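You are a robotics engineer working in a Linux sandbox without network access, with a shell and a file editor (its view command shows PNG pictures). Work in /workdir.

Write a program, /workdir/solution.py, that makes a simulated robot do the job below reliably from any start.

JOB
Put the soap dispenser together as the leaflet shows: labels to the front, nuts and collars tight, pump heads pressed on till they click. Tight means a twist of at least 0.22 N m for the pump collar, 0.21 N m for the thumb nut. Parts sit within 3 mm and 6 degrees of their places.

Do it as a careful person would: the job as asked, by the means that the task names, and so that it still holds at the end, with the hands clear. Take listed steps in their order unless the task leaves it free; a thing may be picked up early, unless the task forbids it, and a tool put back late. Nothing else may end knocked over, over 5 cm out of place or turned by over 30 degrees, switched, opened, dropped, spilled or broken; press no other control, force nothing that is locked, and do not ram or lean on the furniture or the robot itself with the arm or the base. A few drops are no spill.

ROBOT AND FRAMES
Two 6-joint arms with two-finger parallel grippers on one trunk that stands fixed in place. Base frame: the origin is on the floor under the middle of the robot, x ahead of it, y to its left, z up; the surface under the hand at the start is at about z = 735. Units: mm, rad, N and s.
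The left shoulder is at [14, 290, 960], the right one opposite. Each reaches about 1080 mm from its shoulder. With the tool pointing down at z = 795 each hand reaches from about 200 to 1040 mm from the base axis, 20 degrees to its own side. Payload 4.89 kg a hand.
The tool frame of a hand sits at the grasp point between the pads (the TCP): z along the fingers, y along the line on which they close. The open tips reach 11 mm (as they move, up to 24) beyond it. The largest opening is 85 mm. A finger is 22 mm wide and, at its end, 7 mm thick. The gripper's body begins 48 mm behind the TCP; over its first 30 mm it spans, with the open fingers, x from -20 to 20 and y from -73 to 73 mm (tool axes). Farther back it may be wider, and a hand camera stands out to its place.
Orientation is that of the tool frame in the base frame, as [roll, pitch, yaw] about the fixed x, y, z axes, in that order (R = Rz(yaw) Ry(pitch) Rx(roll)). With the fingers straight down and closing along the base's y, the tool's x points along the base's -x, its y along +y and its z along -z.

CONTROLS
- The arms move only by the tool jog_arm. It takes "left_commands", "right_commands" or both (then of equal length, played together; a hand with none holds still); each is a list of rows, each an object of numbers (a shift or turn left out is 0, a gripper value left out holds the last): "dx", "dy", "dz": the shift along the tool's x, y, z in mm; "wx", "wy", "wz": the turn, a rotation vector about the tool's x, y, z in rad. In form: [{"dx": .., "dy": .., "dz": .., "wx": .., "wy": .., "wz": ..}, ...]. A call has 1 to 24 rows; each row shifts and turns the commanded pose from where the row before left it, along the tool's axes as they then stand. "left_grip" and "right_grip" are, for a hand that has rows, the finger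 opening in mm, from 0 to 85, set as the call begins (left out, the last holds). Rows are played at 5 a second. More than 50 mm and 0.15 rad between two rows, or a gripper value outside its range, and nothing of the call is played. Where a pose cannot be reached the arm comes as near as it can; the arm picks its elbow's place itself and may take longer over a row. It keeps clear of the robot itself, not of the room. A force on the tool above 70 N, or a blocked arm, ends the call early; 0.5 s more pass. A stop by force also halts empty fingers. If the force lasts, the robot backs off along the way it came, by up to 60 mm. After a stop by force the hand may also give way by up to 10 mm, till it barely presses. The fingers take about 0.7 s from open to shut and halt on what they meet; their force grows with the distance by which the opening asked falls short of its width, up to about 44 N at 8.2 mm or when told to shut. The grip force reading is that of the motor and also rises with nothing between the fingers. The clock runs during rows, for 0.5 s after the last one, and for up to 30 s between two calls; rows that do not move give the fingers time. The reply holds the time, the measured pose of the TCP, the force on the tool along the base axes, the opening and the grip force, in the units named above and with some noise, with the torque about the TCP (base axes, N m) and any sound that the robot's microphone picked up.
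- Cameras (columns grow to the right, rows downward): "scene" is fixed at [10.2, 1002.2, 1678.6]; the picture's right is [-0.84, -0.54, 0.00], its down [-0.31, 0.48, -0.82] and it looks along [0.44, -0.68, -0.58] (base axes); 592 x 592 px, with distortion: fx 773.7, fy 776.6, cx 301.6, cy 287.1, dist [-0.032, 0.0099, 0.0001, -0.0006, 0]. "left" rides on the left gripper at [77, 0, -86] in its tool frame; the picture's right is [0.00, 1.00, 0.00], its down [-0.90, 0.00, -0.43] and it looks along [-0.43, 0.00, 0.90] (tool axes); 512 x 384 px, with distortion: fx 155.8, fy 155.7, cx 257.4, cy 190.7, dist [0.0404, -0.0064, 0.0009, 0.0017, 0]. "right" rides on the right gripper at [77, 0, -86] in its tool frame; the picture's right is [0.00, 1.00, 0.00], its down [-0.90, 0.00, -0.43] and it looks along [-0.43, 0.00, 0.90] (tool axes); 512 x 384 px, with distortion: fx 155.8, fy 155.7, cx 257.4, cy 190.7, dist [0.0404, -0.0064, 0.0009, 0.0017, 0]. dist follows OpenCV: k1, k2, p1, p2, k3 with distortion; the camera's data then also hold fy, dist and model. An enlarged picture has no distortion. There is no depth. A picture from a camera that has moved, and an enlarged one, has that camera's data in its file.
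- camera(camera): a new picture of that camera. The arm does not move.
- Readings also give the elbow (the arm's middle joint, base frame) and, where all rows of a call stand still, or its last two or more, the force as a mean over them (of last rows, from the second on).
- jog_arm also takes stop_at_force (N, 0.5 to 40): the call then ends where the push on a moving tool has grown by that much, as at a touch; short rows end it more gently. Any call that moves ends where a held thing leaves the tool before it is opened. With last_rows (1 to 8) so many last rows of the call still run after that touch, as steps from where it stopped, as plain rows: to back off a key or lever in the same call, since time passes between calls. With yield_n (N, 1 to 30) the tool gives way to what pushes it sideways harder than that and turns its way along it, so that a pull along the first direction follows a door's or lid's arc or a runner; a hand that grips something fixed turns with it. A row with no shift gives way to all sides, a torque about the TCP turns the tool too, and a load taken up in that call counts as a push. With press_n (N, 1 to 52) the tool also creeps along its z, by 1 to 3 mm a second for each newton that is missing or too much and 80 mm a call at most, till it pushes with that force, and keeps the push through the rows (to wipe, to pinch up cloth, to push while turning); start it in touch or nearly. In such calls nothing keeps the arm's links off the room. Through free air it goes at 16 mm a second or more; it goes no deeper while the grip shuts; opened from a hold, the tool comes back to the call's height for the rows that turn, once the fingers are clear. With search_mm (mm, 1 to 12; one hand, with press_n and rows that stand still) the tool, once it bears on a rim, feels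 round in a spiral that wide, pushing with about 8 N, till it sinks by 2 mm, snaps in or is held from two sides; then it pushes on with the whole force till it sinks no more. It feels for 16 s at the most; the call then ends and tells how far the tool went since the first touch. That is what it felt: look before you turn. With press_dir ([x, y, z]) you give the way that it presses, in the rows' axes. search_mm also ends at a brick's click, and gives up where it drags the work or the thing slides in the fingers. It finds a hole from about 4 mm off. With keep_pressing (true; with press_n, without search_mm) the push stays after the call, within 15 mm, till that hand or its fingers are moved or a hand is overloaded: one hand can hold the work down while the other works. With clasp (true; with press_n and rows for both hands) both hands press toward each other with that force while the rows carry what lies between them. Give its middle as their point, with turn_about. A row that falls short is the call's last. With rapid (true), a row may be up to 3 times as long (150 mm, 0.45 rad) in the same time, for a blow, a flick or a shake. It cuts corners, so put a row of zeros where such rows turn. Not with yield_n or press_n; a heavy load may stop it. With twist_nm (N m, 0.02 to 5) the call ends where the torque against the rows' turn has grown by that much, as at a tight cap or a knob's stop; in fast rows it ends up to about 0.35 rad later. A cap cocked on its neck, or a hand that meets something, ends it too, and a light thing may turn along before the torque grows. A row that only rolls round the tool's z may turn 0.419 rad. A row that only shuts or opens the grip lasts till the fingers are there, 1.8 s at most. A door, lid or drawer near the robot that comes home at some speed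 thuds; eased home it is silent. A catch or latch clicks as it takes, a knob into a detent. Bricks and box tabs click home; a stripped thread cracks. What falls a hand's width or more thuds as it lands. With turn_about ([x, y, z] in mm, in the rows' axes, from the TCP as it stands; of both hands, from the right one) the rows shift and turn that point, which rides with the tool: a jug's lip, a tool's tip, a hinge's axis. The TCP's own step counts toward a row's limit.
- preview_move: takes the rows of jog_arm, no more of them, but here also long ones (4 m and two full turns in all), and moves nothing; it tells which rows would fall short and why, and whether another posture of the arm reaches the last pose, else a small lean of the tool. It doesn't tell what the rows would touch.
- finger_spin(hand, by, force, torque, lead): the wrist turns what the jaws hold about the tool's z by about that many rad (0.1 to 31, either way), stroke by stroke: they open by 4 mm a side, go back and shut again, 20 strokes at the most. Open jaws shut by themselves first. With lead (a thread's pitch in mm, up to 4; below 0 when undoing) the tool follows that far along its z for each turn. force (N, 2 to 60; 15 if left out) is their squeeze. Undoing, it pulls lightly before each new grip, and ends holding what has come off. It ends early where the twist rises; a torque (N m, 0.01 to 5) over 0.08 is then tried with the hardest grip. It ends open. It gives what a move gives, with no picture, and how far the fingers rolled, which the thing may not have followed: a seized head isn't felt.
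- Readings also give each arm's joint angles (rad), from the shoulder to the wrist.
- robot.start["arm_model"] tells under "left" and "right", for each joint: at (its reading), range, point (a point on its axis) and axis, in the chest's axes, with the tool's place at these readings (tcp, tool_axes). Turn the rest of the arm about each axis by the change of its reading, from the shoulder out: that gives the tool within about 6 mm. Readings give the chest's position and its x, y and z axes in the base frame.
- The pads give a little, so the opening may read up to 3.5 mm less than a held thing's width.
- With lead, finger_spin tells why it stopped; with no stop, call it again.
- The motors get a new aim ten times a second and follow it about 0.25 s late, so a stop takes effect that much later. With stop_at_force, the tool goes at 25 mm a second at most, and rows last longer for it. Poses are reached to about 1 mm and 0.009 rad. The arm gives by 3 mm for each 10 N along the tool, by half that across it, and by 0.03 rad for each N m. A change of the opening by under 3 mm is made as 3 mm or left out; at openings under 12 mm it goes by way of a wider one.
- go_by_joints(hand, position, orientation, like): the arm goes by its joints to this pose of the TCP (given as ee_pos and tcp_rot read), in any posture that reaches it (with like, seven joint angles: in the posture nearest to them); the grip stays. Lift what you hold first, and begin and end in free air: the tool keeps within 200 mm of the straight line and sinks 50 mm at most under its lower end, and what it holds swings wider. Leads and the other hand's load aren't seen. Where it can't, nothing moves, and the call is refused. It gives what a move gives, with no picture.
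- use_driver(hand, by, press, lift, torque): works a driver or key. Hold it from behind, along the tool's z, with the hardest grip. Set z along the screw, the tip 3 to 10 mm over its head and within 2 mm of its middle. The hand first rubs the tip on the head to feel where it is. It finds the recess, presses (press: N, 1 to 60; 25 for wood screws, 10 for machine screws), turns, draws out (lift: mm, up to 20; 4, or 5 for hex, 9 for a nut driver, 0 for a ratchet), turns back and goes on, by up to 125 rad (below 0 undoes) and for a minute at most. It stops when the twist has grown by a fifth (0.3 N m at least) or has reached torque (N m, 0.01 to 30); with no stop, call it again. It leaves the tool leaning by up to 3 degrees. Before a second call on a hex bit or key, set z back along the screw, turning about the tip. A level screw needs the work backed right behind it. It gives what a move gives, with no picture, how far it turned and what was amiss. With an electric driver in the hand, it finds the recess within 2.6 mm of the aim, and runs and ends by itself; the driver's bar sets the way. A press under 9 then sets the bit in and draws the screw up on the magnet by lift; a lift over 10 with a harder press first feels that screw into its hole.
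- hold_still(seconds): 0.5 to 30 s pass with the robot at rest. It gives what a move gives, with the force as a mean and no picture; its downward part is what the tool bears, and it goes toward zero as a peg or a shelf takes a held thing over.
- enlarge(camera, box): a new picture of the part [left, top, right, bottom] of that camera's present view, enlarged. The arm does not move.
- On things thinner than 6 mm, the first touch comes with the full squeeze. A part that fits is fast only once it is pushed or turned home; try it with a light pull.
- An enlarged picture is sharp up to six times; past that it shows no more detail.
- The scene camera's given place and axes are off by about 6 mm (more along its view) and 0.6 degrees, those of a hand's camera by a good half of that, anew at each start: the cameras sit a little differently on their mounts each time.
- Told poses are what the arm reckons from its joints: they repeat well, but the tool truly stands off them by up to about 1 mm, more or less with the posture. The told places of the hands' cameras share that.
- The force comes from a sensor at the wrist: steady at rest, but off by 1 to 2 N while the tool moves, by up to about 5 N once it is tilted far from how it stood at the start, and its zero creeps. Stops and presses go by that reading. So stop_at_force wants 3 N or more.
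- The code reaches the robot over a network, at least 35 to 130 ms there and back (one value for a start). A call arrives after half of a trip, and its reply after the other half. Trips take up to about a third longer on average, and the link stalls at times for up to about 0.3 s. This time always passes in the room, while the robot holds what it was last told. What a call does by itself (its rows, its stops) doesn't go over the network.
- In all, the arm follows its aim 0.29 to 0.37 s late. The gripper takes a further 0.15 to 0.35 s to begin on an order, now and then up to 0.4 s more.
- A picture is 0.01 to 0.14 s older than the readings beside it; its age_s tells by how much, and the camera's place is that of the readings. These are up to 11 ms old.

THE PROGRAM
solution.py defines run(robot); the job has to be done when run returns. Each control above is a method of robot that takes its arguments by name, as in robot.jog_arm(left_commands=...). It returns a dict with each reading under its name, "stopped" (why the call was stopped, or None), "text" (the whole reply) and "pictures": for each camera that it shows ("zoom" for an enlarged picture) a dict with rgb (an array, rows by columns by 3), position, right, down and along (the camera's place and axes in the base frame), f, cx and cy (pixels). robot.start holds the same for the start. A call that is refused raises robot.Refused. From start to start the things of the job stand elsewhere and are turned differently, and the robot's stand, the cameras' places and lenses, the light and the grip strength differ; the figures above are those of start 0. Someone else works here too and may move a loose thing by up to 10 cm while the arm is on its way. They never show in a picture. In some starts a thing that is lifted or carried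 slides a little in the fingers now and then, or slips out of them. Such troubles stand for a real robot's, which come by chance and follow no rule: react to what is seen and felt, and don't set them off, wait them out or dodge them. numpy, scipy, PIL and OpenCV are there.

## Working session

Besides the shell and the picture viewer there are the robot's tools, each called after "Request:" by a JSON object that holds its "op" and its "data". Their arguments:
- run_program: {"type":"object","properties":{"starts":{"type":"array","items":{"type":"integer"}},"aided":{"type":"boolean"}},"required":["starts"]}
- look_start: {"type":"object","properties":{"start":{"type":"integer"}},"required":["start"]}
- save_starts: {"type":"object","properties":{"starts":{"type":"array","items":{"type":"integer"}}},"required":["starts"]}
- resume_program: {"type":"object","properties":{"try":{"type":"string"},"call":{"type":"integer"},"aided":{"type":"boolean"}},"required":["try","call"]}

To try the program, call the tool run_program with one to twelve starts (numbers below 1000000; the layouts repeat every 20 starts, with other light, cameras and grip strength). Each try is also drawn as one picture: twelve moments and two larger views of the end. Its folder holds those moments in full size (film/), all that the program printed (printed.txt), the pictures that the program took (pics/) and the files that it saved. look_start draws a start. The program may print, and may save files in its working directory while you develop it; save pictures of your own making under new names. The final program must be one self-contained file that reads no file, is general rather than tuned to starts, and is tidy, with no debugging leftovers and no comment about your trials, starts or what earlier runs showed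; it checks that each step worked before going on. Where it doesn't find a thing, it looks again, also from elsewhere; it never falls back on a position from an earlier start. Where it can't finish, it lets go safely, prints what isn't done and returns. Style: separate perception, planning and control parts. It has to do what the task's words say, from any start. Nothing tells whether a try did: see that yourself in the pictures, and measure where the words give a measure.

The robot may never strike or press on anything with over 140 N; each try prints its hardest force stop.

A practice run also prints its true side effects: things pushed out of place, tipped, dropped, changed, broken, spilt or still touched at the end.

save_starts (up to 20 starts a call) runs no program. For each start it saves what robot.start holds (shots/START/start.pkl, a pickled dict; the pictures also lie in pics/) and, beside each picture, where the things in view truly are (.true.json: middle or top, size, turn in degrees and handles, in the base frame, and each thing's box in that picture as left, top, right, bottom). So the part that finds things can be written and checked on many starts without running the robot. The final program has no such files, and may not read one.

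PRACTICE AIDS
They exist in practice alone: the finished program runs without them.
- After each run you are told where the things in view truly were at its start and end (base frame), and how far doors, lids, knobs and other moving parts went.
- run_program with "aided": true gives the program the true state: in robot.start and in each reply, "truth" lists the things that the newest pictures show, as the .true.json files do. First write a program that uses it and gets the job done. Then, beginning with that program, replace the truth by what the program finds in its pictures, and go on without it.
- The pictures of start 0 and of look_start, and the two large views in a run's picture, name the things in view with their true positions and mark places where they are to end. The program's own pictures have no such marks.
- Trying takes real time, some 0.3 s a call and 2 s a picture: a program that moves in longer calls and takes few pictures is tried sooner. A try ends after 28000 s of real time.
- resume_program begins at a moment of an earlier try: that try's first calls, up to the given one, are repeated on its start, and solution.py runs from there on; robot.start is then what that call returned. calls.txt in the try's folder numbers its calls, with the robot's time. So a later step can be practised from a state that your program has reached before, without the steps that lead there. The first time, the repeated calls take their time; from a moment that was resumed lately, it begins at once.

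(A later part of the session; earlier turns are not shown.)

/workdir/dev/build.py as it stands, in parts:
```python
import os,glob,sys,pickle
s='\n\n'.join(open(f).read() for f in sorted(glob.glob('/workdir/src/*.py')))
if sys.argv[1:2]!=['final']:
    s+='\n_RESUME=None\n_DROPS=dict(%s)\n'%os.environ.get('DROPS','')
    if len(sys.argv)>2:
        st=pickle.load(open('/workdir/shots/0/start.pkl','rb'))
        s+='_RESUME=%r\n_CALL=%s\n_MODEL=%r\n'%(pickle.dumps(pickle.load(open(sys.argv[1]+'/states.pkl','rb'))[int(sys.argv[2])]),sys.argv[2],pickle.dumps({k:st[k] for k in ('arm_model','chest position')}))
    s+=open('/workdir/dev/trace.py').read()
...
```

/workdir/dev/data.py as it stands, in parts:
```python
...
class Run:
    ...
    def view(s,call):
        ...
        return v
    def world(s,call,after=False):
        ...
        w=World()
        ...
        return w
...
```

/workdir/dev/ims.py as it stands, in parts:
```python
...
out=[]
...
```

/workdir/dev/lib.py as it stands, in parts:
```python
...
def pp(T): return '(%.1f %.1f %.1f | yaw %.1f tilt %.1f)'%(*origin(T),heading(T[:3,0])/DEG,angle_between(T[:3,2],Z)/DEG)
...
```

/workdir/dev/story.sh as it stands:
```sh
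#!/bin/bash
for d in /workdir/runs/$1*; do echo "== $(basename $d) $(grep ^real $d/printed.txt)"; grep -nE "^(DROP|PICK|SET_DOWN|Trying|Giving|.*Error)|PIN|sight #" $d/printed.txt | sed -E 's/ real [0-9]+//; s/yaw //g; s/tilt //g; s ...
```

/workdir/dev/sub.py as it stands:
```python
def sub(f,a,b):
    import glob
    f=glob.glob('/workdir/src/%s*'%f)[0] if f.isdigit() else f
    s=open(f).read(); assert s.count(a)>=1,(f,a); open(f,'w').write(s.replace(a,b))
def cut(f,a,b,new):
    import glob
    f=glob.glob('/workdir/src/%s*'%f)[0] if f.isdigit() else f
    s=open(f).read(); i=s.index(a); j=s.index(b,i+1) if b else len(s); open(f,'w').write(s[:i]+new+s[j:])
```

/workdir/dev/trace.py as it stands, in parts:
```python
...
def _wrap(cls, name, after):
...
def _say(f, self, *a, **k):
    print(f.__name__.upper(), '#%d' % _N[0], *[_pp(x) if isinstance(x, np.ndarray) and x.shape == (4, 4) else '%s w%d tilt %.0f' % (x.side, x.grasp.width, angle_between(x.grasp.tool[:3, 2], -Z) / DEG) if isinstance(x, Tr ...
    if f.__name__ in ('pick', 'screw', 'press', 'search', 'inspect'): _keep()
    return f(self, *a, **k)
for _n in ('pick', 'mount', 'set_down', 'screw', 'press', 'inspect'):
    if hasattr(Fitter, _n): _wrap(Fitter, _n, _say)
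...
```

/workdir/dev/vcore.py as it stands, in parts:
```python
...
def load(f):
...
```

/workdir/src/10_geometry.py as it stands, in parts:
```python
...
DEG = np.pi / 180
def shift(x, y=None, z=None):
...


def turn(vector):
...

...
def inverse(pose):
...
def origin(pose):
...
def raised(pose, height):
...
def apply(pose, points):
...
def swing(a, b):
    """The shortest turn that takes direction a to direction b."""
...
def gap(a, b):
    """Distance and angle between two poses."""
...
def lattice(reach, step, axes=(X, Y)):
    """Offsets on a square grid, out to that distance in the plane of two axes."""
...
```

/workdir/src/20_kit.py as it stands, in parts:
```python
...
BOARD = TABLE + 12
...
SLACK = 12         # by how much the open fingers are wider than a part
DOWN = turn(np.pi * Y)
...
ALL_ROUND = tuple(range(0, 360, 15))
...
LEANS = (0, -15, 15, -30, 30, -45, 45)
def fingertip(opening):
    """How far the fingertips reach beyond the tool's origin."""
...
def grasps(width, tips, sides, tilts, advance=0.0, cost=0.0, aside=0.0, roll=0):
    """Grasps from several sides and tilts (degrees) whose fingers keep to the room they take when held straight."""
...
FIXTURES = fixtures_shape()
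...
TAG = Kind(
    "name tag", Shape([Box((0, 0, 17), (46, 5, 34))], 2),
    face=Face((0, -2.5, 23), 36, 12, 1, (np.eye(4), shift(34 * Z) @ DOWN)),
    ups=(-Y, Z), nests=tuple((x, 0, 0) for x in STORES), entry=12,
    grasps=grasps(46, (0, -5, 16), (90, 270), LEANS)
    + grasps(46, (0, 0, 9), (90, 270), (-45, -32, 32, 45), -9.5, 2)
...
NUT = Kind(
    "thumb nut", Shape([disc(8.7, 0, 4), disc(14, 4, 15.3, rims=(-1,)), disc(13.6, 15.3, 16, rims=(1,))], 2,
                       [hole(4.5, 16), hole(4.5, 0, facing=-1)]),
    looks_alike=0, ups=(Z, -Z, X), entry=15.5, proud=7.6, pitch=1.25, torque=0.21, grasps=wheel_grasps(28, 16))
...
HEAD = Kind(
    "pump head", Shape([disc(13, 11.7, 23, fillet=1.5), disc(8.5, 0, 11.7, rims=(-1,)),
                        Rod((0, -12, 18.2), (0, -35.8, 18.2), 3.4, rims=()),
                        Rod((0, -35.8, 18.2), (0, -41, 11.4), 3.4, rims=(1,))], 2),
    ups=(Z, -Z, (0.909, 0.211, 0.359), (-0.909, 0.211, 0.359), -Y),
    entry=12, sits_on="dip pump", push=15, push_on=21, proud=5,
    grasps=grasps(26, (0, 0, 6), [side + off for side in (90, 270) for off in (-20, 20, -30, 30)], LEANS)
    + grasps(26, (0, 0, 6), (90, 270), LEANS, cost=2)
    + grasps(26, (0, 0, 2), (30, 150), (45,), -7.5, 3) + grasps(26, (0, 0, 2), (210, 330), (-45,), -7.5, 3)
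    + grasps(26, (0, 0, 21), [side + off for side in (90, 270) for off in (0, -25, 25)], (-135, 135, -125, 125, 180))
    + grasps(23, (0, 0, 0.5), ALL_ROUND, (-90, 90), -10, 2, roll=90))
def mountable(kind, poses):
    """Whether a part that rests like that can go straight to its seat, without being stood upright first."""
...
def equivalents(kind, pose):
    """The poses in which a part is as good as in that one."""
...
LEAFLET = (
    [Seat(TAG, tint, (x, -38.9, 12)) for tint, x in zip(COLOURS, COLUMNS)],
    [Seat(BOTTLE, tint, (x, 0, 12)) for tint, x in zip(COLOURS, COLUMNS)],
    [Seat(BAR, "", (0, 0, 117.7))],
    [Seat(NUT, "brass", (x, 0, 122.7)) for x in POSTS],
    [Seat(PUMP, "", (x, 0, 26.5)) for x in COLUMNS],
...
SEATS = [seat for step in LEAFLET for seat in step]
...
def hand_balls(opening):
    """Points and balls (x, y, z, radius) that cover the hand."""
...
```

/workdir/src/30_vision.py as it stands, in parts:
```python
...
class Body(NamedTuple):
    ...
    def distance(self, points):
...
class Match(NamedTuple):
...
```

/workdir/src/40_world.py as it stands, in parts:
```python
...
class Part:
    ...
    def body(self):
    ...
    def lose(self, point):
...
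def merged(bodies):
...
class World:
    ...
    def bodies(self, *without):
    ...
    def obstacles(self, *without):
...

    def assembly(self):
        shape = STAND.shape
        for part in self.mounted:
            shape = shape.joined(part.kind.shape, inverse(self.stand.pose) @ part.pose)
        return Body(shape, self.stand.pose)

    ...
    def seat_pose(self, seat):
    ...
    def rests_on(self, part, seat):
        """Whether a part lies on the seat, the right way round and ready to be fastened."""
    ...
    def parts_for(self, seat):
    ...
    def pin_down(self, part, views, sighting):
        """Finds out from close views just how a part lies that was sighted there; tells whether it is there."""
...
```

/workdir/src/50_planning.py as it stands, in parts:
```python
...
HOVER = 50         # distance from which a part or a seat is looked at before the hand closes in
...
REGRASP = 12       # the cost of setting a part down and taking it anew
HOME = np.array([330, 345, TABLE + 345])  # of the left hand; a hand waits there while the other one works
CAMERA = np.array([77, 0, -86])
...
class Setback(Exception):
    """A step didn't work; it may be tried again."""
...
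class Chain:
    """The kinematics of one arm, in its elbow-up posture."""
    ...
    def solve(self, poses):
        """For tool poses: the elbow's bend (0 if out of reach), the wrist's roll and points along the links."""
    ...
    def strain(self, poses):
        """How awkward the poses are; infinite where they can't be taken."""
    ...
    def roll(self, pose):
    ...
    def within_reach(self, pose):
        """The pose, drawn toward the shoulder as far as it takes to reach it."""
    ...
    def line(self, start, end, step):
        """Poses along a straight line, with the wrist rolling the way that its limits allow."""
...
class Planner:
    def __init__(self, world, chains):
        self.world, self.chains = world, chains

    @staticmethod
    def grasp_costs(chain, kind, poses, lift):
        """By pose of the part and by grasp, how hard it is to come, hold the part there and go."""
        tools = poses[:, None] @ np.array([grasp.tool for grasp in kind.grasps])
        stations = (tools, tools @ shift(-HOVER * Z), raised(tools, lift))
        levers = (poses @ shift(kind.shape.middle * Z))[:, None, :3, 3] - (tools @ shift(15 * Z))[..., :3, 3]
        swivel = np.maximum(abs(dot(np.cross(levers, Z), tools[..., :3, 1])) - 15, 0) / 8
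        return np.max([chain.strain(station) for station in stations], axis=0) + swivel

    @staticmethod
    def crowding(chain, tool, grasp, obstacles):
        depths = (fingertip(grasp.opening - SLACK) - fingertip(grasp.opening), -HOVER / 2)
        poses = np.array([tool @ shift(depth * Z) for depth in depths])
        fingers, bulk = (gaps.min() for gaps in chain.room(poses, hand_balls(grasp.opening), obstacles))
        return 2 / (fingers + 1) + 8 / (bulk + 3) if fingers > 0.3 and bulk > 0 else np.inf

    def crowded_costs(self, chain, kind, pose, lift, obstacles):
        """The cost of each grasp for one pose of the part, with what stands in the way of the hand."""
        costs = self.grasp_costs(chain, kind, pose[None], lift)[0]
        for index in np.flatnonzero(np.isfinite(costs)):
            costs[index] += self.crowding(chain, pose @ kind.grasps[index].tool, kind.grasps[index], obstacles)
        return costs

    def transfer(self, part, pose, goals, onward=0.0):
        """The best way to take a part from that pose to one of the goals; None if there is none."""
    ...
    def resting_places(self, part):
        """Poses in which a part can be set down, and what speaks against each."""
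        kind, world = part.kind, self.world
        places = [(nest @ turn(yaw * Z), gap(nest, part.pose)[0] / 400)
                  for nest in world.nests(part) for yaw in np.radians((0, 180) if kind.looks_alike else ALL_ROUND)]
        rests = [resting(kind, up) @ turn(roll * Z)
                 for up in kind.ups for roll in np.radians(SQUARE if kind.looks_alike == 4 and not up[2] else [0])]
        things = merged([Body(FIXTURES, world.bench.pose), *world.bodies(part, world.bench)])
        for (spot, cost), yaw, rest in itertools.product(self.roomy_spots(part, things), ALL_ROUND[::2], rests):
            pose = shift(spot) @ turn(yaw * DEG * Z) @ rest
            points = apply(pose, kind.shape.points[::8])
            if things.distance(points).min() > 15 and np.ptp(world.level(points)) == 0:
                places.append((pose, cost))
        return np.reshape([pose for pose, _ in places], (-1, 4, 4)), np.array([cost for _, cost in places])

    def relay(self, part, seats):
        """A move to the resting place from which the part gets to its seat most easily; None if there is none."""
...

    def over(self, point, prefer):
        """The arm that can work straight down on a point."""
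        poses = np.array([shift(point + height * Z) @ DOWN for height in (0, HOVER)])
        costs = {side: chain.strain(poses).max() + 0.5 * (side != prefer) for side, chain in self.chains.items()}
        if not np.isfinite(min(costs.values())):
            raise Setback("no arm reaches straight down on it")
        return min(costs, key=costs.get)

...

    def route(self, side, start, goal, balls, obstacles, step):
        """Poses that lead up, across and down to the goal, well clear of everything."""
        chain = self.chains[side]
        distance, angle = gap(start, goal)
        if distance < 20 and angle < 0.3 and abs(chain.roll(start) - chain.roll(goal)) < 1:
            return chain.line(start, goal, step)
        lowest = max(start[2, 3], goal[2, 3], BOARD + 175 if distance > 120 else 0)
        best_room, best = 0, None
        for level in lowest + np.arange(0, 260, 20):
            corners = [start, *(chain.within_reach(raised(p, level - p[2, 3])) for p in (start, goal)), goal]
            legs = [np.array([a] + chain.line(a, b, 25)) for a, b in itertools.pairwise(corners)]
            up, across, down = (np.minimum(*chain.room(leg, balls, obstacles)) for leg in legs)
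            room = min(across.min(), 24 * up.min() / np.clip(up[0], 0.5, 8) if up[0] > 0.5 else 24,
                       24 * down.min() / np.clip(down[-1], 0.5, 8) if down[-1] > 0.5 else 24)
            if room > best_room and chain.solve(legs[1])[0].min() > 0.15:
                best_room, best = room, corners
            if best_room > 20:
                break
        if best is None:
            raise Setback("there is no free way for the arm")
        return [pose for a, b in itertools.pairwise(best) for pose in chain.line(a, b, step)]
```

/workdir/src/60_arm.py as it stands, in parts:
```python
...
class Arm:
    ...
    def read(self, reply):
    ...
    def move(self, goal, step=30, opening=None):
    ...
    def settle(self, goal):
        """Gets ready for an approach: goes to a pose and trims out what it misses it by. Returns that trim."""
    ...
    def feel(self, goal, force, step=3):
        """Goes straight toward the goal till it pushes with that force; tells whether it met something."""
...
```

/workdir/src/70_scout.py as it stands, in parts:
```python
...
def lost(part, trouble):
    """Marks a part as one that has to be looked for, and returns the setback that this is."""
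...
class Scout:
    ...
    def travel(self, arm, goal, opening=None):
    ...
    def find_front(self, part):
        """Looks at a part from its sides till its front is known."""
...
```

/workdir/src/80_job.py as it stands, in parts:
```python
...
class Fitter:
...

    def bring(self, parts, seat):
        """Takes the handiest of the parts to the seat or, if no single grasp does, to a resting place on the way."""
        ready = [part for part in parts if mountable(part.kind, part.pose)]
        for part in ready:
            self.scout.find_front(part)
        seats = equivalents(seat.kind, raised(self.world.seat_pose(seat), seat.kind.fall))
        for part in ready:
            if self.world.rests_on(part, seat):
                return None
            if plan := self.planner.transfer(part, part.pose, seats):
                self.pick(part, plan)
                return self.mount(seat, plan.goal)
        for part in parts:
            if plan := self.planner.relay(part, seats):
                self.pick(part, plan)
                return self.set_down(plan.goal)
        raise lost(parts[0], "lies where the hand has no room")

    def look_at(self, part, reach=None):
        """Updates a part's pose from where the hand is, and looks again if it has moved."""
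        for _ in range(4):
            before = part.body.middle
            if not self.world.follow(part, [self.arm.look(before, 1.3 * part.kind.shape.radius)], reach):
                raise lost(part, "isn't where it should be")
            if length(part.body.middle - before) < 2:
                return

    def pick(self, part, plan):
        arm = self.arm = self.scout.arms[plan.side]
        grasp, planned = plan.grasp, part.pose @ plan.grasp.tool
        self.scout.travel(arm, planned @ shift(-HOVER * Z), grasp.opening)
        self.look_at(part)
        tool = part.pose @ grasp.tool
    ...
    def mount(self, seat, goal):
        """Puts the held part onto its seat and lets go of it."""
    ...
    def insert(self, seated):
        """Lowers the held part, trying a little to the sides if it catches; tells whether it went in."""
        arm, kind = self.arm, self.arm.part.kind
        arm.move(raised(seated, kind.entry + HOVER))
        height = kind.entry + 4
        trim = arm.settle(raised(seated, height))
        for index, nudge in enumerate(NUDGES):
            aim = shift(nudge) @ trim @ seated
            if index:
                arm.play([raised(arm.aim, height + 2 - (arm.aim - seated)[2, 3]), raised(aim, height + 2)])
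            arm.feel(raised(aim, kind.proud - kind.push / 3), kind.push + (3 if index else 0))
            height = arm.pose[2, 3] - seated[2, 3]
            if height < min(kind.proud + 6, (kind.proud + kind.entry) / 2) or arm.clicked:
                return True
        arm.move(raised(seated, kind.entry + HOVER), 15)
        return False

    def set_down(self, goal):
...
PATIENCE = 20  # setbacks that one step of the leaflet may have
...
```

View /workdir/runs/025_start118/film.png

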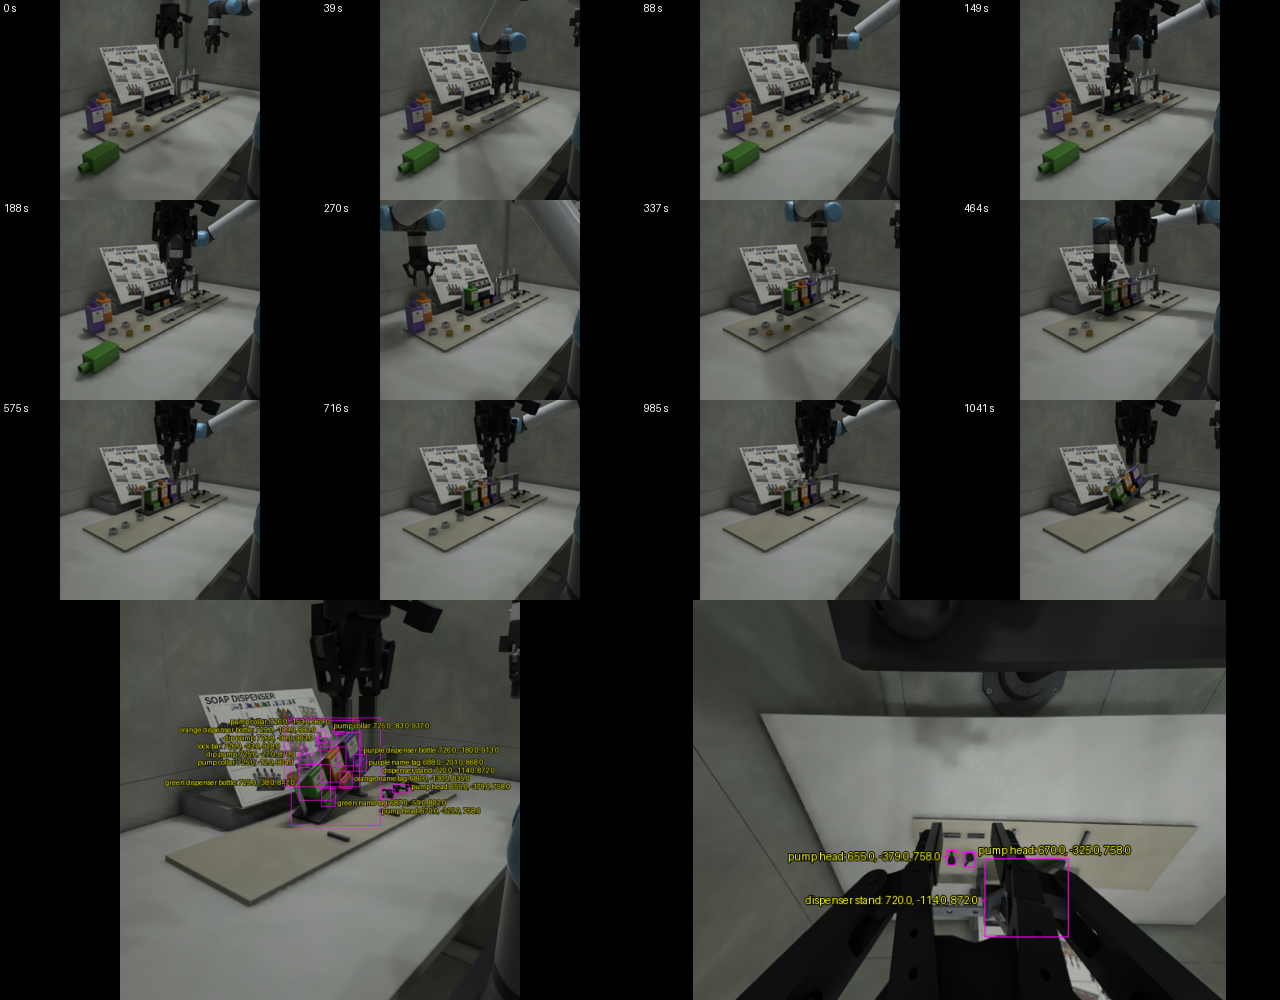

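```bash
cd /workdir && cat > dev/t9.py <<'EOF'
exec(open('/workdir/dev/data.py').read())
st=pickle.load(open('/workdir/shots/0/start.pkl','rb'))
chains={s:Chain(st['arm_model'][s],shift(st['chest position'])) for s in ('left','right')}
r=Run('025_start118'); w=r.world(570); pl=Planner(w,chains)
seat=LEAFLET[-1][0]; parts=sorted(w.parts_for(seat),key=lambda p:gap(p.pose,w.seat_pose(seat))[0])
for p in parts:
    plan=pl.transfer(p,p.pose,equivalents(HEAD,w.seat_pose(seat))); tool=p.pose@plan.grasp.tool
    print(pp(p.pose),plan.side,plan.cost,tool[:3,2],tool[:3,0])
p=parts[0]; plan=pl.transfer(p,p.pose,equivalents(HEAD,w.seat_pose(seat))); tool=p.pose@plan.grasp.tool
ob=w.obstacles(p); B=hand_balls(38)
for name,T in [('grasp',tool),('-25',tool@shift(-25*Z)),('-50',tool@shift(-50*Z)),('up27',raised(tool,27)),('up60',raised(tool,60)),('hover up30',raised(tool@shift(-50*Z),30)),('hover up60',raised(tool@shift(-50*Z),60))]:
    d=ob.distance(apply(T,B[:,:3]))-B[:,3]; i=np.argsort(np.where(B[:,3]>0,d,99))[:2]
    print(name,d[i],B[i].tolist(),apply(T,B[i[0],:3]),(ob.distance(chains['right'].solve(T)[2])-70))
EOF
python3 dev/t9.py; grep -n "^PICK" runs/025_*/printed.txt | grep -E "head|nut|collar|pump" | awk '{print $(NF-7),$(NF-6),$(NF-5),$(NF-2)}' | sort | uniq -c
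```

```text
(660.4 -320.9 747.0 | yaw 65.7 tilt 0.0) right 7.113031708806258 [ 0.07 -0.7  -0.71] [ 0.07 -0.7   0.71]
(671.9 -379.4 747.0 | yaw -91.8 tilt 0.0) right 1.0738499367467995 [-0. -0. -1.] [-0.88 -0.47  0.  ]
(669.6 -454.4 747.0 | yaw -91.8 tilt 0.0) right 1.0759220120714854 [-0. -0. -1.] [-0.88 -0.47  0.  ]
grasp [12.49 12.62] [[0.0, 0.0, -112.0, 45.0], [0.0, 0.0, -147.0, 45.0]] [ 650.44 -221.06  852.85] [106.8   95.   168.78 244.31]
-25 [4.37 6.48] [[-6.0, -52.0, -68.0, 15.0], [6.0, -52.0, -68.0, 15.0]] [ 703.09 -225.03  835.18] [116.36  98.55 175.16 252.62]
-50 [-9.24 -1.82] [[6.0, -52.0, -68.0, 15.0], [-6.0, -52.0, -68.0, 15.0]] [ 702.18 -215.89  861.34] [127.4  104.87 183.02 261.28]
up27 [8.86 9.07] [[-6.0, -52.0, -68.0, 15.0], [6.0, -52.0, -68.0, 15.0]] [ 704.85 -242.62  844.5 ] [118.13 109.64 185.85 263.06]
up60 [-0.14 10.09] [[-6.0, -52.0, -68.0, 15.0], [-6.0, -45.666666666666664, -52.43889223258799, 15.0]] [ 704.85 -242.62  877.5 ] [131.84 130.15 207.99 286.05]
hover up30 [-4.15 -3.14] [[-6.0, -45.666666666666664, -52.43889223258799, 15.0], [6.0, -52.0, -68.0, 15.0]] [ 696.13 -219.02  871.85] [140.37 125.9  203.06 280.15]
hover up60 [8.2  9.97] [[-6.0, -45.666666666666664, -52.43889223258799, 15.0], [-6.0, -39.333333333333336, -36.877784465175985, 15.0]] [ 696.13 -219.02  901.85] [156.6  144.22 221.3  298.93]
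      1 dip pump left 15
     17 dip pump right 0
      3 dip pump right 15
     20 pump collar left 0
      1 pump collar left 15
      1 pump collar right 0
      1 pump collar right 15
      5 pump head left 0
     14 pump head right 0
      1 pump head right 45
     12 thumb nut left 0
      1 thumb nut right 0
      1 thumb nut right 15
```

```bash
cd /workdir && grep -E "PIN" runs/025_start121/printed.txt | head -2 | cut -c1-250; sed -n '575,581p;655,676p' runs/025_start112/printed.txt | cut -c1-200; sed -n '403,408p' runs/025_start130/printed.txt | cut -c1-200; n=$(grep -E "PIN" runs/025_start121/printed.txt | head -1 | grep -oE '\[[0-9]+, [0-9]+, [0-9]+\]' | tr -d '[],'); python3 dev/ims.py 025_start121 $n
```

```text
  PIN #89 orange name tag True from 0.74 (634.1 -152.2 749.5 yaw -123.6 tilt 90.0) to 0.84 (663.3 -169.9 757.7 yaw 57.7 tilt 104.1) [12, 13, 14] TRUE d[0.65 0.06 0.46] yaw -122.0 tilt 105 cpu 14
  PIN #125 orange name tag True from 0.74 (635.7 -151.7 749.5 yaw -122.7 tilt 90.0) to 0.81 (664.4 -169.9 755.6 yaw 57.7 tilt 99.7) [23, 24, 25] TRUE d[-0.29 -0.05  1.27] yaw -122.0 tilt 105 cpu 14
  near pump collar [109] score 0.61 (665.4 15.9 878.0 yaw -16.7 tilt 0.0) moved [-0.54 -0.17 -0.  ] 0.0 TRUE d[-0.42  0.14 -0.01] yaw -129.0 tilt 0
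PICK #541 pump collar left w34 tilt 0 real 1570
    #542 t929 l n14 {'grip': 46.0} p[612.3, 400.4, 824.0] F[0.8, -0.7, -0.6] Mz0.02 w46.3 g0  
  near pump collar [110] score 0.07 (633.1 397.3 747.0 yaw 0.0 tilt 0.0) moved [18.57 -2.83 -0.  ] 0.0 TRUE d[-74.1  -14.34   0.  ] yaw -88.0 tilt 0
Trying again: the pump collar isn't where it should be.
SEARCH #543 pump collar real 1576
    #544 t932 l n11 {'grip': 85.0} p[605.5, 384.5, 1006.7] F[0.6, -0.2, -1.1] Mz0.04 w85.3 g0  
    #617 t1095 r n2  p[609.2, -208.9, 803.9] F[0.0, -0.1, -0.4] Mz0.01 w25.5 g35  
MOUNT #617 ('pump head', (-78, 0, 169)) (668.0 94.5 916.0 yaw -91.5 tilt 0.0) real 1850
    #618 t1099 r n16  p[668.1, 95.3, 1007.3] F[0.4, 0.0, -0.2] Mz-0.01 w25.5 g35  
  inhand pump head 130 score 0.72 was 0.72 [0. 0. 0.] TRUE d[ 0.53  0.5  -0.01] yaw -91.0 tilt 0
  near stand [131, 132] score 0.55 (664.5 14.8 747.0 yaw -91.7 tilt 0.0) moved [-1.32 -0.49  0.  ] 0.2 TRUE d[ 0.48  1.04 -0.01] yaw -91.0 tilt 0
  near dip pump [133] score 0.68 (666.0 92.8 773.5 yaw -76.6 tilt 0.0) moved [-0.84 -1.21  0.  ] 0.0 TRUE d[-0.03  0.17  0.49] yaw -77.0 tilt 0
    #622 t1102 r n1  p[666.4, 93.2, 1006.7] F[0.0, -0.1, -0.2] Mz0.00 w25.5 g36  
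    #623 t1104 r n4  p[666.4, 93.4, 961.4] F[-0.1, 0.2, -0.1] Mz0.02 w25.5 g36  
    #624 t1104 r n1  p[665.6, 92.7, 961.5] F[-0.1, 0.4, -0.1] Mz0.01 w25.5 g35  
    #625 t1106 r n6 {'force': 15} p[665.9, 93.2, 950.2] F[-0.7, -0.6, 9.5] Mz0.00 w25.2 g34  
    #626 t1107 r n2  p[666.1, 93.2, 948.9] F[-1.7, -1.0, 11.7] Mz0.00 w25.2 g35  
    #627 t1108 r n2  p[666.3, 93.1, 948.3] F[-2.3, -1.5, 16.1] Mz0.01 w25.2 g34  
    #628 t1109 r n2  p[666.3, 93.1, 948.2] F[-2.7, -1.9, 18.9] Mz0.02 w25.2 g34  
    #629 t1110 r n2  p[666.1, 92.9, 947.9] F[-1.3, -0.6, 20.2] Mz0.01 w25.2 g34  
    #630 t1111 r n1  p[666.2, 93.0, 948.0] F[-0.3, 0.1, 2.8] Mz0.01 w25.2 g34  
    #631 t1112 r n1 {'grip': 38.0} p[666.1, 93.1, 946.8] F[-0.3, 0.0, 0.1] Mz0.02 w38.0 g0  
    #632 t1114 r n3  p[666.0, 93.0, 996.8] F[0.0, -0.1, -0.7] Mz0.00 w38.0 g0  
  near pump head [134] score 0.78 (664.9 92.5 921.0 yaw -99.3 tilt 0.0) moved [-1.13 -0.36 -0.  ] 7.6 TRUE d[ 1.23  1.07 -0.51] yaw -100.0 tilt 4
Trying again: the pump head doesn't sit right.
SEARCH #633 pump head real 1897
    #634 t1116 r n6 {'grip': 85.0} p[641.5, 79.8, 1006.4] F[0.0, 0.4, -0.2] Mz0.00 w84.8 g0  
    #636 t1120 r n17 {'grip': 85.0} p[640.9, 111.0, 1006.1] F[0.1, -0.4, 0.1] Mz0.01 w84.8 g0  
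    #380 t710 r n13  p[329.2, -344.4, 1077.9] F[-0.4, 0.8, 0.5] Mz0.00 w26.4 g0  
    #381 t713 l n14 {'grip': 46.0} p[613.1, 197.1, 821.8] F[0.4, -0.3, 0.5] Mz0.01 w46.1 g0  
  near pump collar [80] score 0.63 (625.3 192.5 747.0 yaw -0.0 tilt 0.0) moved [10.13 -5.61 -0.  ] 0.0 TRUE d[10.73 -5.52 -0.  ] yaw -94.0 tilt 0
  near pump collar [81] score 0.07 (630.4 176.5 747.0 yaw 0.0 tilt 0.0) moved [  5.16 -15.99  -0.  ] 0.0 TRUE d[ 5.57 10.46 -0.  ] yaw -94.0 tilt 0
Trying again: the pump collar isn't where it should be.
SEARCH #383 pump collar real 1116
```

View /workdir/viz/a.png

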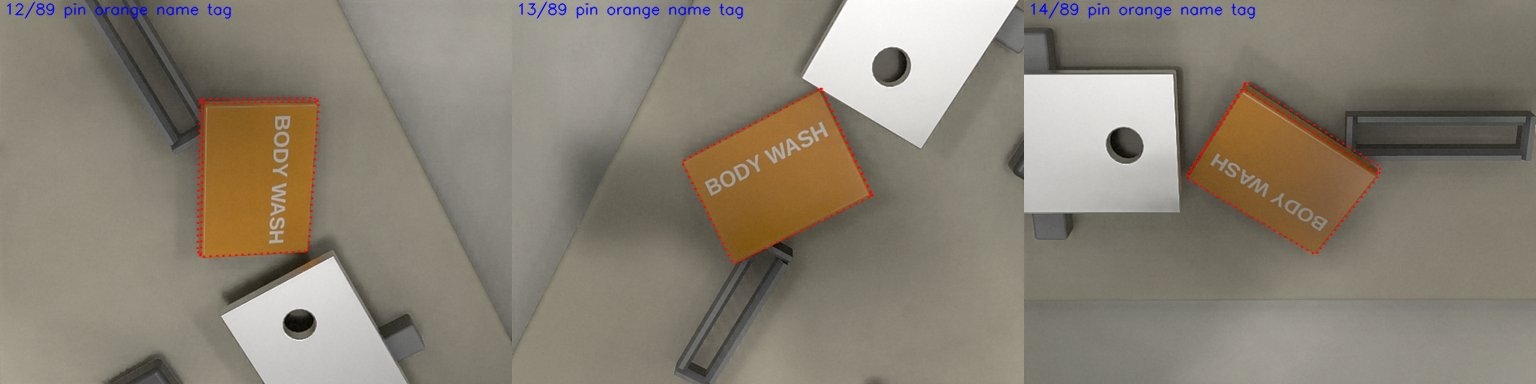

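```bash
cd /workdir && cat > /tmp/e4.py <<'EOF'
exec(open('/workdir/dev/sub.py').read())
cut('50',"    @staticmethod\n    def crowding(","    def crowded_costs",'''    @staticmethod
    def crowding(chain, tool, grasp, obstacles):
        """How cramped the hand is at a grasp; infinite if it can't get there and up and away again."""
        depths = (fingertip(grasp.opening - SLACK) - fingertip(grasp.opening), -HOVER / 2, -HOVER)
        poses, balls = np.array([tool @ shift(depth * Z) for depth in depths]), hand_balls(grasp.opening)
        fingers, bulk = (gaps.min() for gaps in chain.room(poses, balls, obstacles))
        if fingers > 0.3 and bulk > 0:
            above = np.vstack([raised(poses[::2], height) for height in (25, 50, 75, 100)])
            bulk = min(bulk, chain.room(above, balls[4::5], obstacles)[1].min())
        return 2 / (fingers + 1) + 8 / (bulk + 3) if fingers > 0.3 and bulk > 0 else np.inf

'''.replace("balls[4::5]","balls"))
cut('50',"    def route(",None,'''    def route(self, side, start, goal, balls, obstacles, step):
        """Poses that lead up, across and down to the goal, well clear of everything; at need they rise aslant."""
        chain = self.chains[side]
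        distance, angle = gap(start, goal)
        if distance < 20 and angle < 0.3 and abs(chain.roll(start) - chain.roll(goal)) < 1:
            return chain.line(start, goal, step)
        lowest = max(start[2, 3], goal[2, 3], BOARD + 175 if distance > 120 else 0)
        best_room, best = 0, None
        for aside, level in itertools.product(sorted(lattice(75, 50), key=length), lowest + np.arange(0, 260, 20)):
            if best_room > (8 if aside.any() else 20):
                break
            tops = (chain.within_reach(raised(pose, level - pose[2, 3])) for pose in (shift(aside) @ start, goal))
            corners = [start, *tops, goal]
            legs = [np.array([a] + chain.line(a, b, 25)) for a, b in itertools.pairwise(corners)]
            up, across, down = (np.minimum(*chain.room(leg, balls, obstacles)) for leg in legs)
            up = up + max(3 - up[0], 0)
            room = min(across.min(), 24 * up.min() / min(up[0], 8), 24 * down.min() / np.clip(down[-1], 0.5, 8))
            if room > best_room and chain.solve(legs[1])[0].min() > 0.15:
                best_room, best = room, corners
        if best is None:
            raise Setback("there is no free way for the arm")
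        return [pose for a, b in itertools.pairwise(best) for pose in chain.line(a, b, step)]
''')
sub('50',"    def over(self, point, prefer):",'''    def shove(self, part):
        """The arm and the stroke of its shut fingers that push a hemmed-in part into the open; None if none does."""
        points, middle, options = part.body.points, part.body.middle, []
        obstacles, things = self.world.obstacles(part), self.world.things(part)
        heights = np.linspace(points[:, 2].min() + 1.5, min(points[:, 2].max() - 2, middle[2] + 8), 4)
        for yaw, height in itertools.product(np.radians(ALL_ROUND), heights):
            frame = shift(middle[0], middle[1], height) @ turn(yaw * Z)
            local, way = apply(inverse(frame), points), SHOVE * frame[:3, 0]
            met = local[(abs(local[:, 1]) < 14) & (local[:, 2] > 1), 0]
            if met.min(initial=0) > -1 or obstacles.distance(points + np.linspace([way / 4], [way], 4)).min() < -2:
                continue
            for (side, chain), half in itertools.product(self.chains.items(), (0, np.pi)):
                start = frame @ shift(met.min() - 14, 0, fingertip(0)) @ turn(half * Z) @ DOWN
                stroke = np.array([raised(start, HOVER), start, shift(way / 2) @ start, shift(way) @ start])
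                if np.min(chain.room(stroke, hand_balls(0), obstacles)) > 0.5:
                    room = np.minimum(things.distance(points + way), 25).mean()
                    options.append((chain.strain(stroke).max() + (height - room) / 3, side, stroke[1], stroke[3]))
        cost, *best = min(options, key=lambda option: option[0], default=[np.inf])
        return best if np.isfinite(cost) else None

    def over(self, point, prefer):''')
sub('50',"        things = merged([Body(FIXTURES, world.bench.pose), *world.bodies(part, world.bench)])\n","        things = world.things(part)\n")
sub('40',"    def assembly(self):",'''    def things(self, *without):
        """What rises above the board and the table."""
        return merged([Body(FIXTURES, self.bench.pose), *self.bodies(self.bench, *without)])

    def assembly(self):''')
sub('50',"HOME = np.array","SHOVE = 28         # how far a hemmed-in part is pushed\nHOME = np.array")
cut('80',"    def bring(","    def look_at",'''    def bring(self, parts, seat):
        """Takes the handiest of the parts to the seat or, if no single grasp does, to a resting place on the way."""
        ready = [part for part in parts if mountable(part.kind, part.pose)]
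        for part in ready:
            self.scout.find_front(part)
            if self.world.rests_on(part, seat):
                return
        seats = equivalents(seat.kind, raised(self.world.seat_pose(seat), seat.kind.fall))
        if plans := {part: plan for part in ready if (plan := self.planner.transfer(part, part.pose, seats))}:
            part = min(plans, key=lambda part: plans[part].cost + gap(part.pose, seats[0])[0] / 200)
            self.pick(part, plans[part])
            self.mount(seat, plans[part].goal)
        elif plan := self.planner.relay(parts[0], seats):
            self.pick(parts[0], plan)
            self.set_down(plan.goal)
        else:
            self.shove(parts[0])

    def shove(self, part):
        """Gently pushes a part out of a place where the fingers have no room round it."""
        if not (plan := self.planner.shove(part)):
            raise lost(part, "lies where the hand has no room")
        side, start, end = plan
        arm = self.arm = self.scout.arms[side]
        self.scout.travel(arm, raised(start, HOVER), 0)
        trim = arm.settle(raised(start, 25))
        arm.feel(trim @ start, 6, 5)
        arm.feel(trim @ end, 6, 3)
        part.lose(origin(arm.pose))
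        arm.move(raised(arm.aim, HOVER) , 15)

'''.replace("HOVER) , 15","HOVER), 15"))
sub('20',"    + grasps(26, (0, 0, 6), (90, 270), LEANS, cost=2)\n","    + grasps(26, (0, 0, 6), (90, 270), LEANS, cost=2)\n    + grasps(26, (0, 0, 11.5), [side + off for side in (90, 270) for off in (0, -30, 30)], LEANS[:3], cost=2.5)\n")
EOF
python3 /tmp/e4.py; cat > dev/t9.py <<'EOF'
exec(open('/workdir/dev/data.py').read())
st=pickle.load(open('/workdir/shots/0/start.pkl','rb'))
chains={s:Chain(st['arm_model'][s],shift(st['chest position'])) for s in ('left','right')}
r=Run('025_start118'); w=r.world(570); pl=Planner(w,chains)
for seat in LEAFLET[-1]:
  p=sorted(w.parts_for(seat),key=lambda p:gap(p.pose,w.seat_pose(seat))[0])[0]; t=time.time()
  plan=pl.transfer(p,p.pose,equivalents(HEAD,w.seat_pose(seat))); tool=p.pose@plan.grasp.tool
  print(pp(p.pose),plan.side,plan.cost,tool[:3,2],tool[:3,0],time.time()-t)
r=Run('025_start121'); w=r.world(max(r.states)); pl=Planner(w,chains)
p=w.parts[1]; views=[r.view(c) for c in sorted(k for k in r.files if k<=89)[-3:]]; p.pose=None; p.lost_at=np.zeros(3)
w.pin_down(p,views,Match(1,shift(634.1,-152.2,749.5)@turn(-123.6*DEG*Z)@swing(-Y,Z))); print(pp(p.pose),p.front_known)
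seats=equivalents(TAG,w.seat_pose(LEAFLET[0][1])); t=time.time()
print(pl.transfer(p,p.pose,seats),pl.relay(p,seats),time.time()-t); s=pl.shove(p); print(s[0],pp(s[1]),pp(s[2]),p.body.middle,time.time()-t)
EOF
python3 dev/t9.py
```

```text
(660.4 -320.9 747.0 | yaw 65.7 tilt 0.0) right 3.9717338134967592 [-0.  0. -1.] [-0.91  0.41  0.  ] 0.07507967948913574
(660.4 -320.9 747.0 | yaw 65.7 tilt 0.0) right 3.9832796099724206 [-0.  0. -1.] [-0.91  0.41  0.  ] 0.07378959655761719
(660.4 -320.9 747.0 | yaw 65.7 tilt 0.0) right 1.393702963214742 [-0.  0. -1.] [-1.  -0.1  0. ] 0.07482361793518066
(663.3 -169.9 757.7 | yaw 57.7 tilt 104.1) True
None None 0.14052295684814453
right (690.2 -150.1 772.6 | yaw -165.0 tilt 180.0) (663.1 -157.4 772.6 | yaw -165.0 tilt 180.0) [ 649.35 -161.06  753.54] 0.3195638656616211
```

```bash
cd /workdir && cat > dev/t10.py <<'EOF'
"""plans the whole job offline from the surveyed state of each recorded run"""
exec(open('/workdir/dev/lib.py').read())
import os
st=pickle.load(open('/workdir/shots/0/start.pkl','rb'))
chains={s:Chain(st['arm_model'][s],shift(st['chest position'])) for s in ('left','right')}
seen=set()
for d in sorted(glob.glob('/workdir/runs/0[12][0-9]_start*'))[::-1]:
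    lay=int(d.split('start')[1])%20
    if lay in seen or int(os.path.basename(d)[:3])<17 or not os.path.exists(d+'/states.pkl'): continue
    S=pickle.load(open(d+'/states.pkl','rb')); ok=[c for c in sorted(S) if all(p['pose'] is not None for p in S[c][0]) and not S[c][2]]
    if not ok: continue
    seen.add(lay); w=World(); pl=Planner(w,chains); t=time.time(); out=[]
    for p,x in zip((w.bench,w.stand,*w.parts),S[ok[0]][0]): p.pose=x['pose']
    for seat in SEATS:
        for k in range(5):
            parts=sorted(w.parts_for(seat),key=lambda p:gap(p.pose,w.seat_pose(seat))[0]); seats=equivalents(seat.kind,raised(w.seat_pose(seat),seat.kind.fall))
            plans={p:q for p in parts if mountable(p.kind,p.pose) and (q:=pl.transfer(p,p.pose,seats))}
            p=min(plans,key=lambda p:plans[p].cost+gap(p.pose,seats[0])[0]/200) if plans else parts[0]
            plan=plans.get(p) or pl.relay(p,seats)
            if not plan: out.append('NONE'+seat.kind.name); p.pose=seats[0]; break
            g=plan.grasp; B=hand_balls(g.opening); pts=apply(inverse(g.tool),p.kind.shape.points[::3]); L=np.vstack([hand_balls(g.width),np.c_[pts,np.zeros(len(pts))]]); home=chains[plan.side].home
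            try:
                n=0; pl.route(plan.side,home,p.pose@g.tool@shift(-HOVER*Z),hand_balls(int(sys.argv[1]) or g.opening),w.obstacles(),48)
                n=1; pl.route(plan.side,raised(p.pose@g.tool,p.kind.entry+15),shift(-p.kind.peek*X*bool(plans))@raised(plan.goal@g.tool,p.kind.entry+(HOVER if plans else 25)),L,w.obstacles(p),35)
                p.pose=plan.goal
                n=2; pl.route(plan.side,p.pose@g.tool@shift(-HOVER*Z),home,B,w.obstacles(),48)
            except Setback: out.append('NOWAY%d'%n); p.pose=plan.goal
            out.append(('%.0f' if plans else 'r%.0f')%plan.cost)
            if plans: break
        p.seat=seat; p.pose=raised(p.pose,-seat.kind.fall)
    print(lay,' '.join(out),'%.0fs'%(time.time()-t))
EOF
python3 dev/t10.py 85
```

```text
15 2 2 2 r19 r7 1 1 1 2 2 2 2 2 1 1 1 1 1 1 1 15s
10 2 2 2 1 1 1 2 2 2 1 1 1 1 1 1 1 1 1 12s
5 2 2 2 1 1 1 2 2 2 1 1 1 1 1 1 1 1 1 12s
1 2 2 2 r6 1 1 r19 r6 1 6 2 2 1 2 2 1 2 1 1 1 3 17s
19 2 2 2 1 1 1 2 2 2 2 2 2 1 1 1 1 1 1 11s
18 2 2 2 r7 1 1 2 2 2 2 1 1 1 1 1 2 1 1 1 15s
13 2 3 r5 2 1 1 1 2 2 2 1 1 2 1 1 1 1 1 1 12s
12 2 2 2 1 r19 r7 1 1 2 2 2 1 1 1 1 1 1 1 1 1 15s
14 2 2 2 1 1 1 2 2 2 2 2 2 1 1 1 1 1 3 11s
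2 2 2 2 1 1 r7 1 2 2 2 1 1 1 1 1 1 1 1 1 14s
0 2 2 2 1 r10 1 r7 1 2 2 2 1 1 1 1 1 1 1 1 2 16s
17 2 2 2 1 1 1 2 2 2 2 1 1 1 1 1 1 1 1 12s
16 2 2 2 1 1 1 2 2 2 2 2 1 1 1 1 1 1 1 12s
11 2 2 2 1 r19 r7 1 1 2 2 2 2 1 1 2 1 1 1 1 1 15s
9 2 2 2 1 r19 r7 1 1 2 2 2 2 2 1 1 1 1 1 1 1 15s
8 2 2 2 1 r19 r7 1 r19 r6 1 2 2 2 2 1 1 1 1 1 1 1 1 19s
7 2 2 2 r19 r6 1 1 1 2 2 2 1 1 1 1 1 1 1 1 1 16s
6 2 2 2 1 1 1 2 2 2 1 1 1 1 1 1 1 1 1 12s
4 2 2 2 1 1 1 2 2 2 2 1 1 1 1 1 1 1 1 11s
3 2 2 2 1 r7 1 1 2 2 2 1 1 1 1 1 1 1 1 1 14s
```

```bash
cd /workdir && cat >> dev/trace.py <<'EOF'
def _persist(f, self, action, *a):
    try: return f(self, action, *a)
    except GiveUp as e:
        if not _DROPS or not a or a[0][0].kind not in (TAG, NUT): raise
        print('Giving up (harness goes on):', e)
_wrap(Assembler, 'persist', _persist)
if _DROPS: PATIENCE = 10
EOF
sed -i "s/('pick', 'mount', 'set_down', 'screw', 'press', 'inspect'):/('pick', 'mount', 'set_down', 'screw', 'press', 'shove'):/; s/'search', 'inspect'): _keep/'search', 'shove'): _keep/" dev/trace.py; sed -i 's/DROP|PICK|/DROP|SHOVE|PICK|/' dev/story.sh; DROPS="tag=2,nut=2,pump=2,collar=2,head=2" python3 dev/build.py
```

```text
(no output)
```

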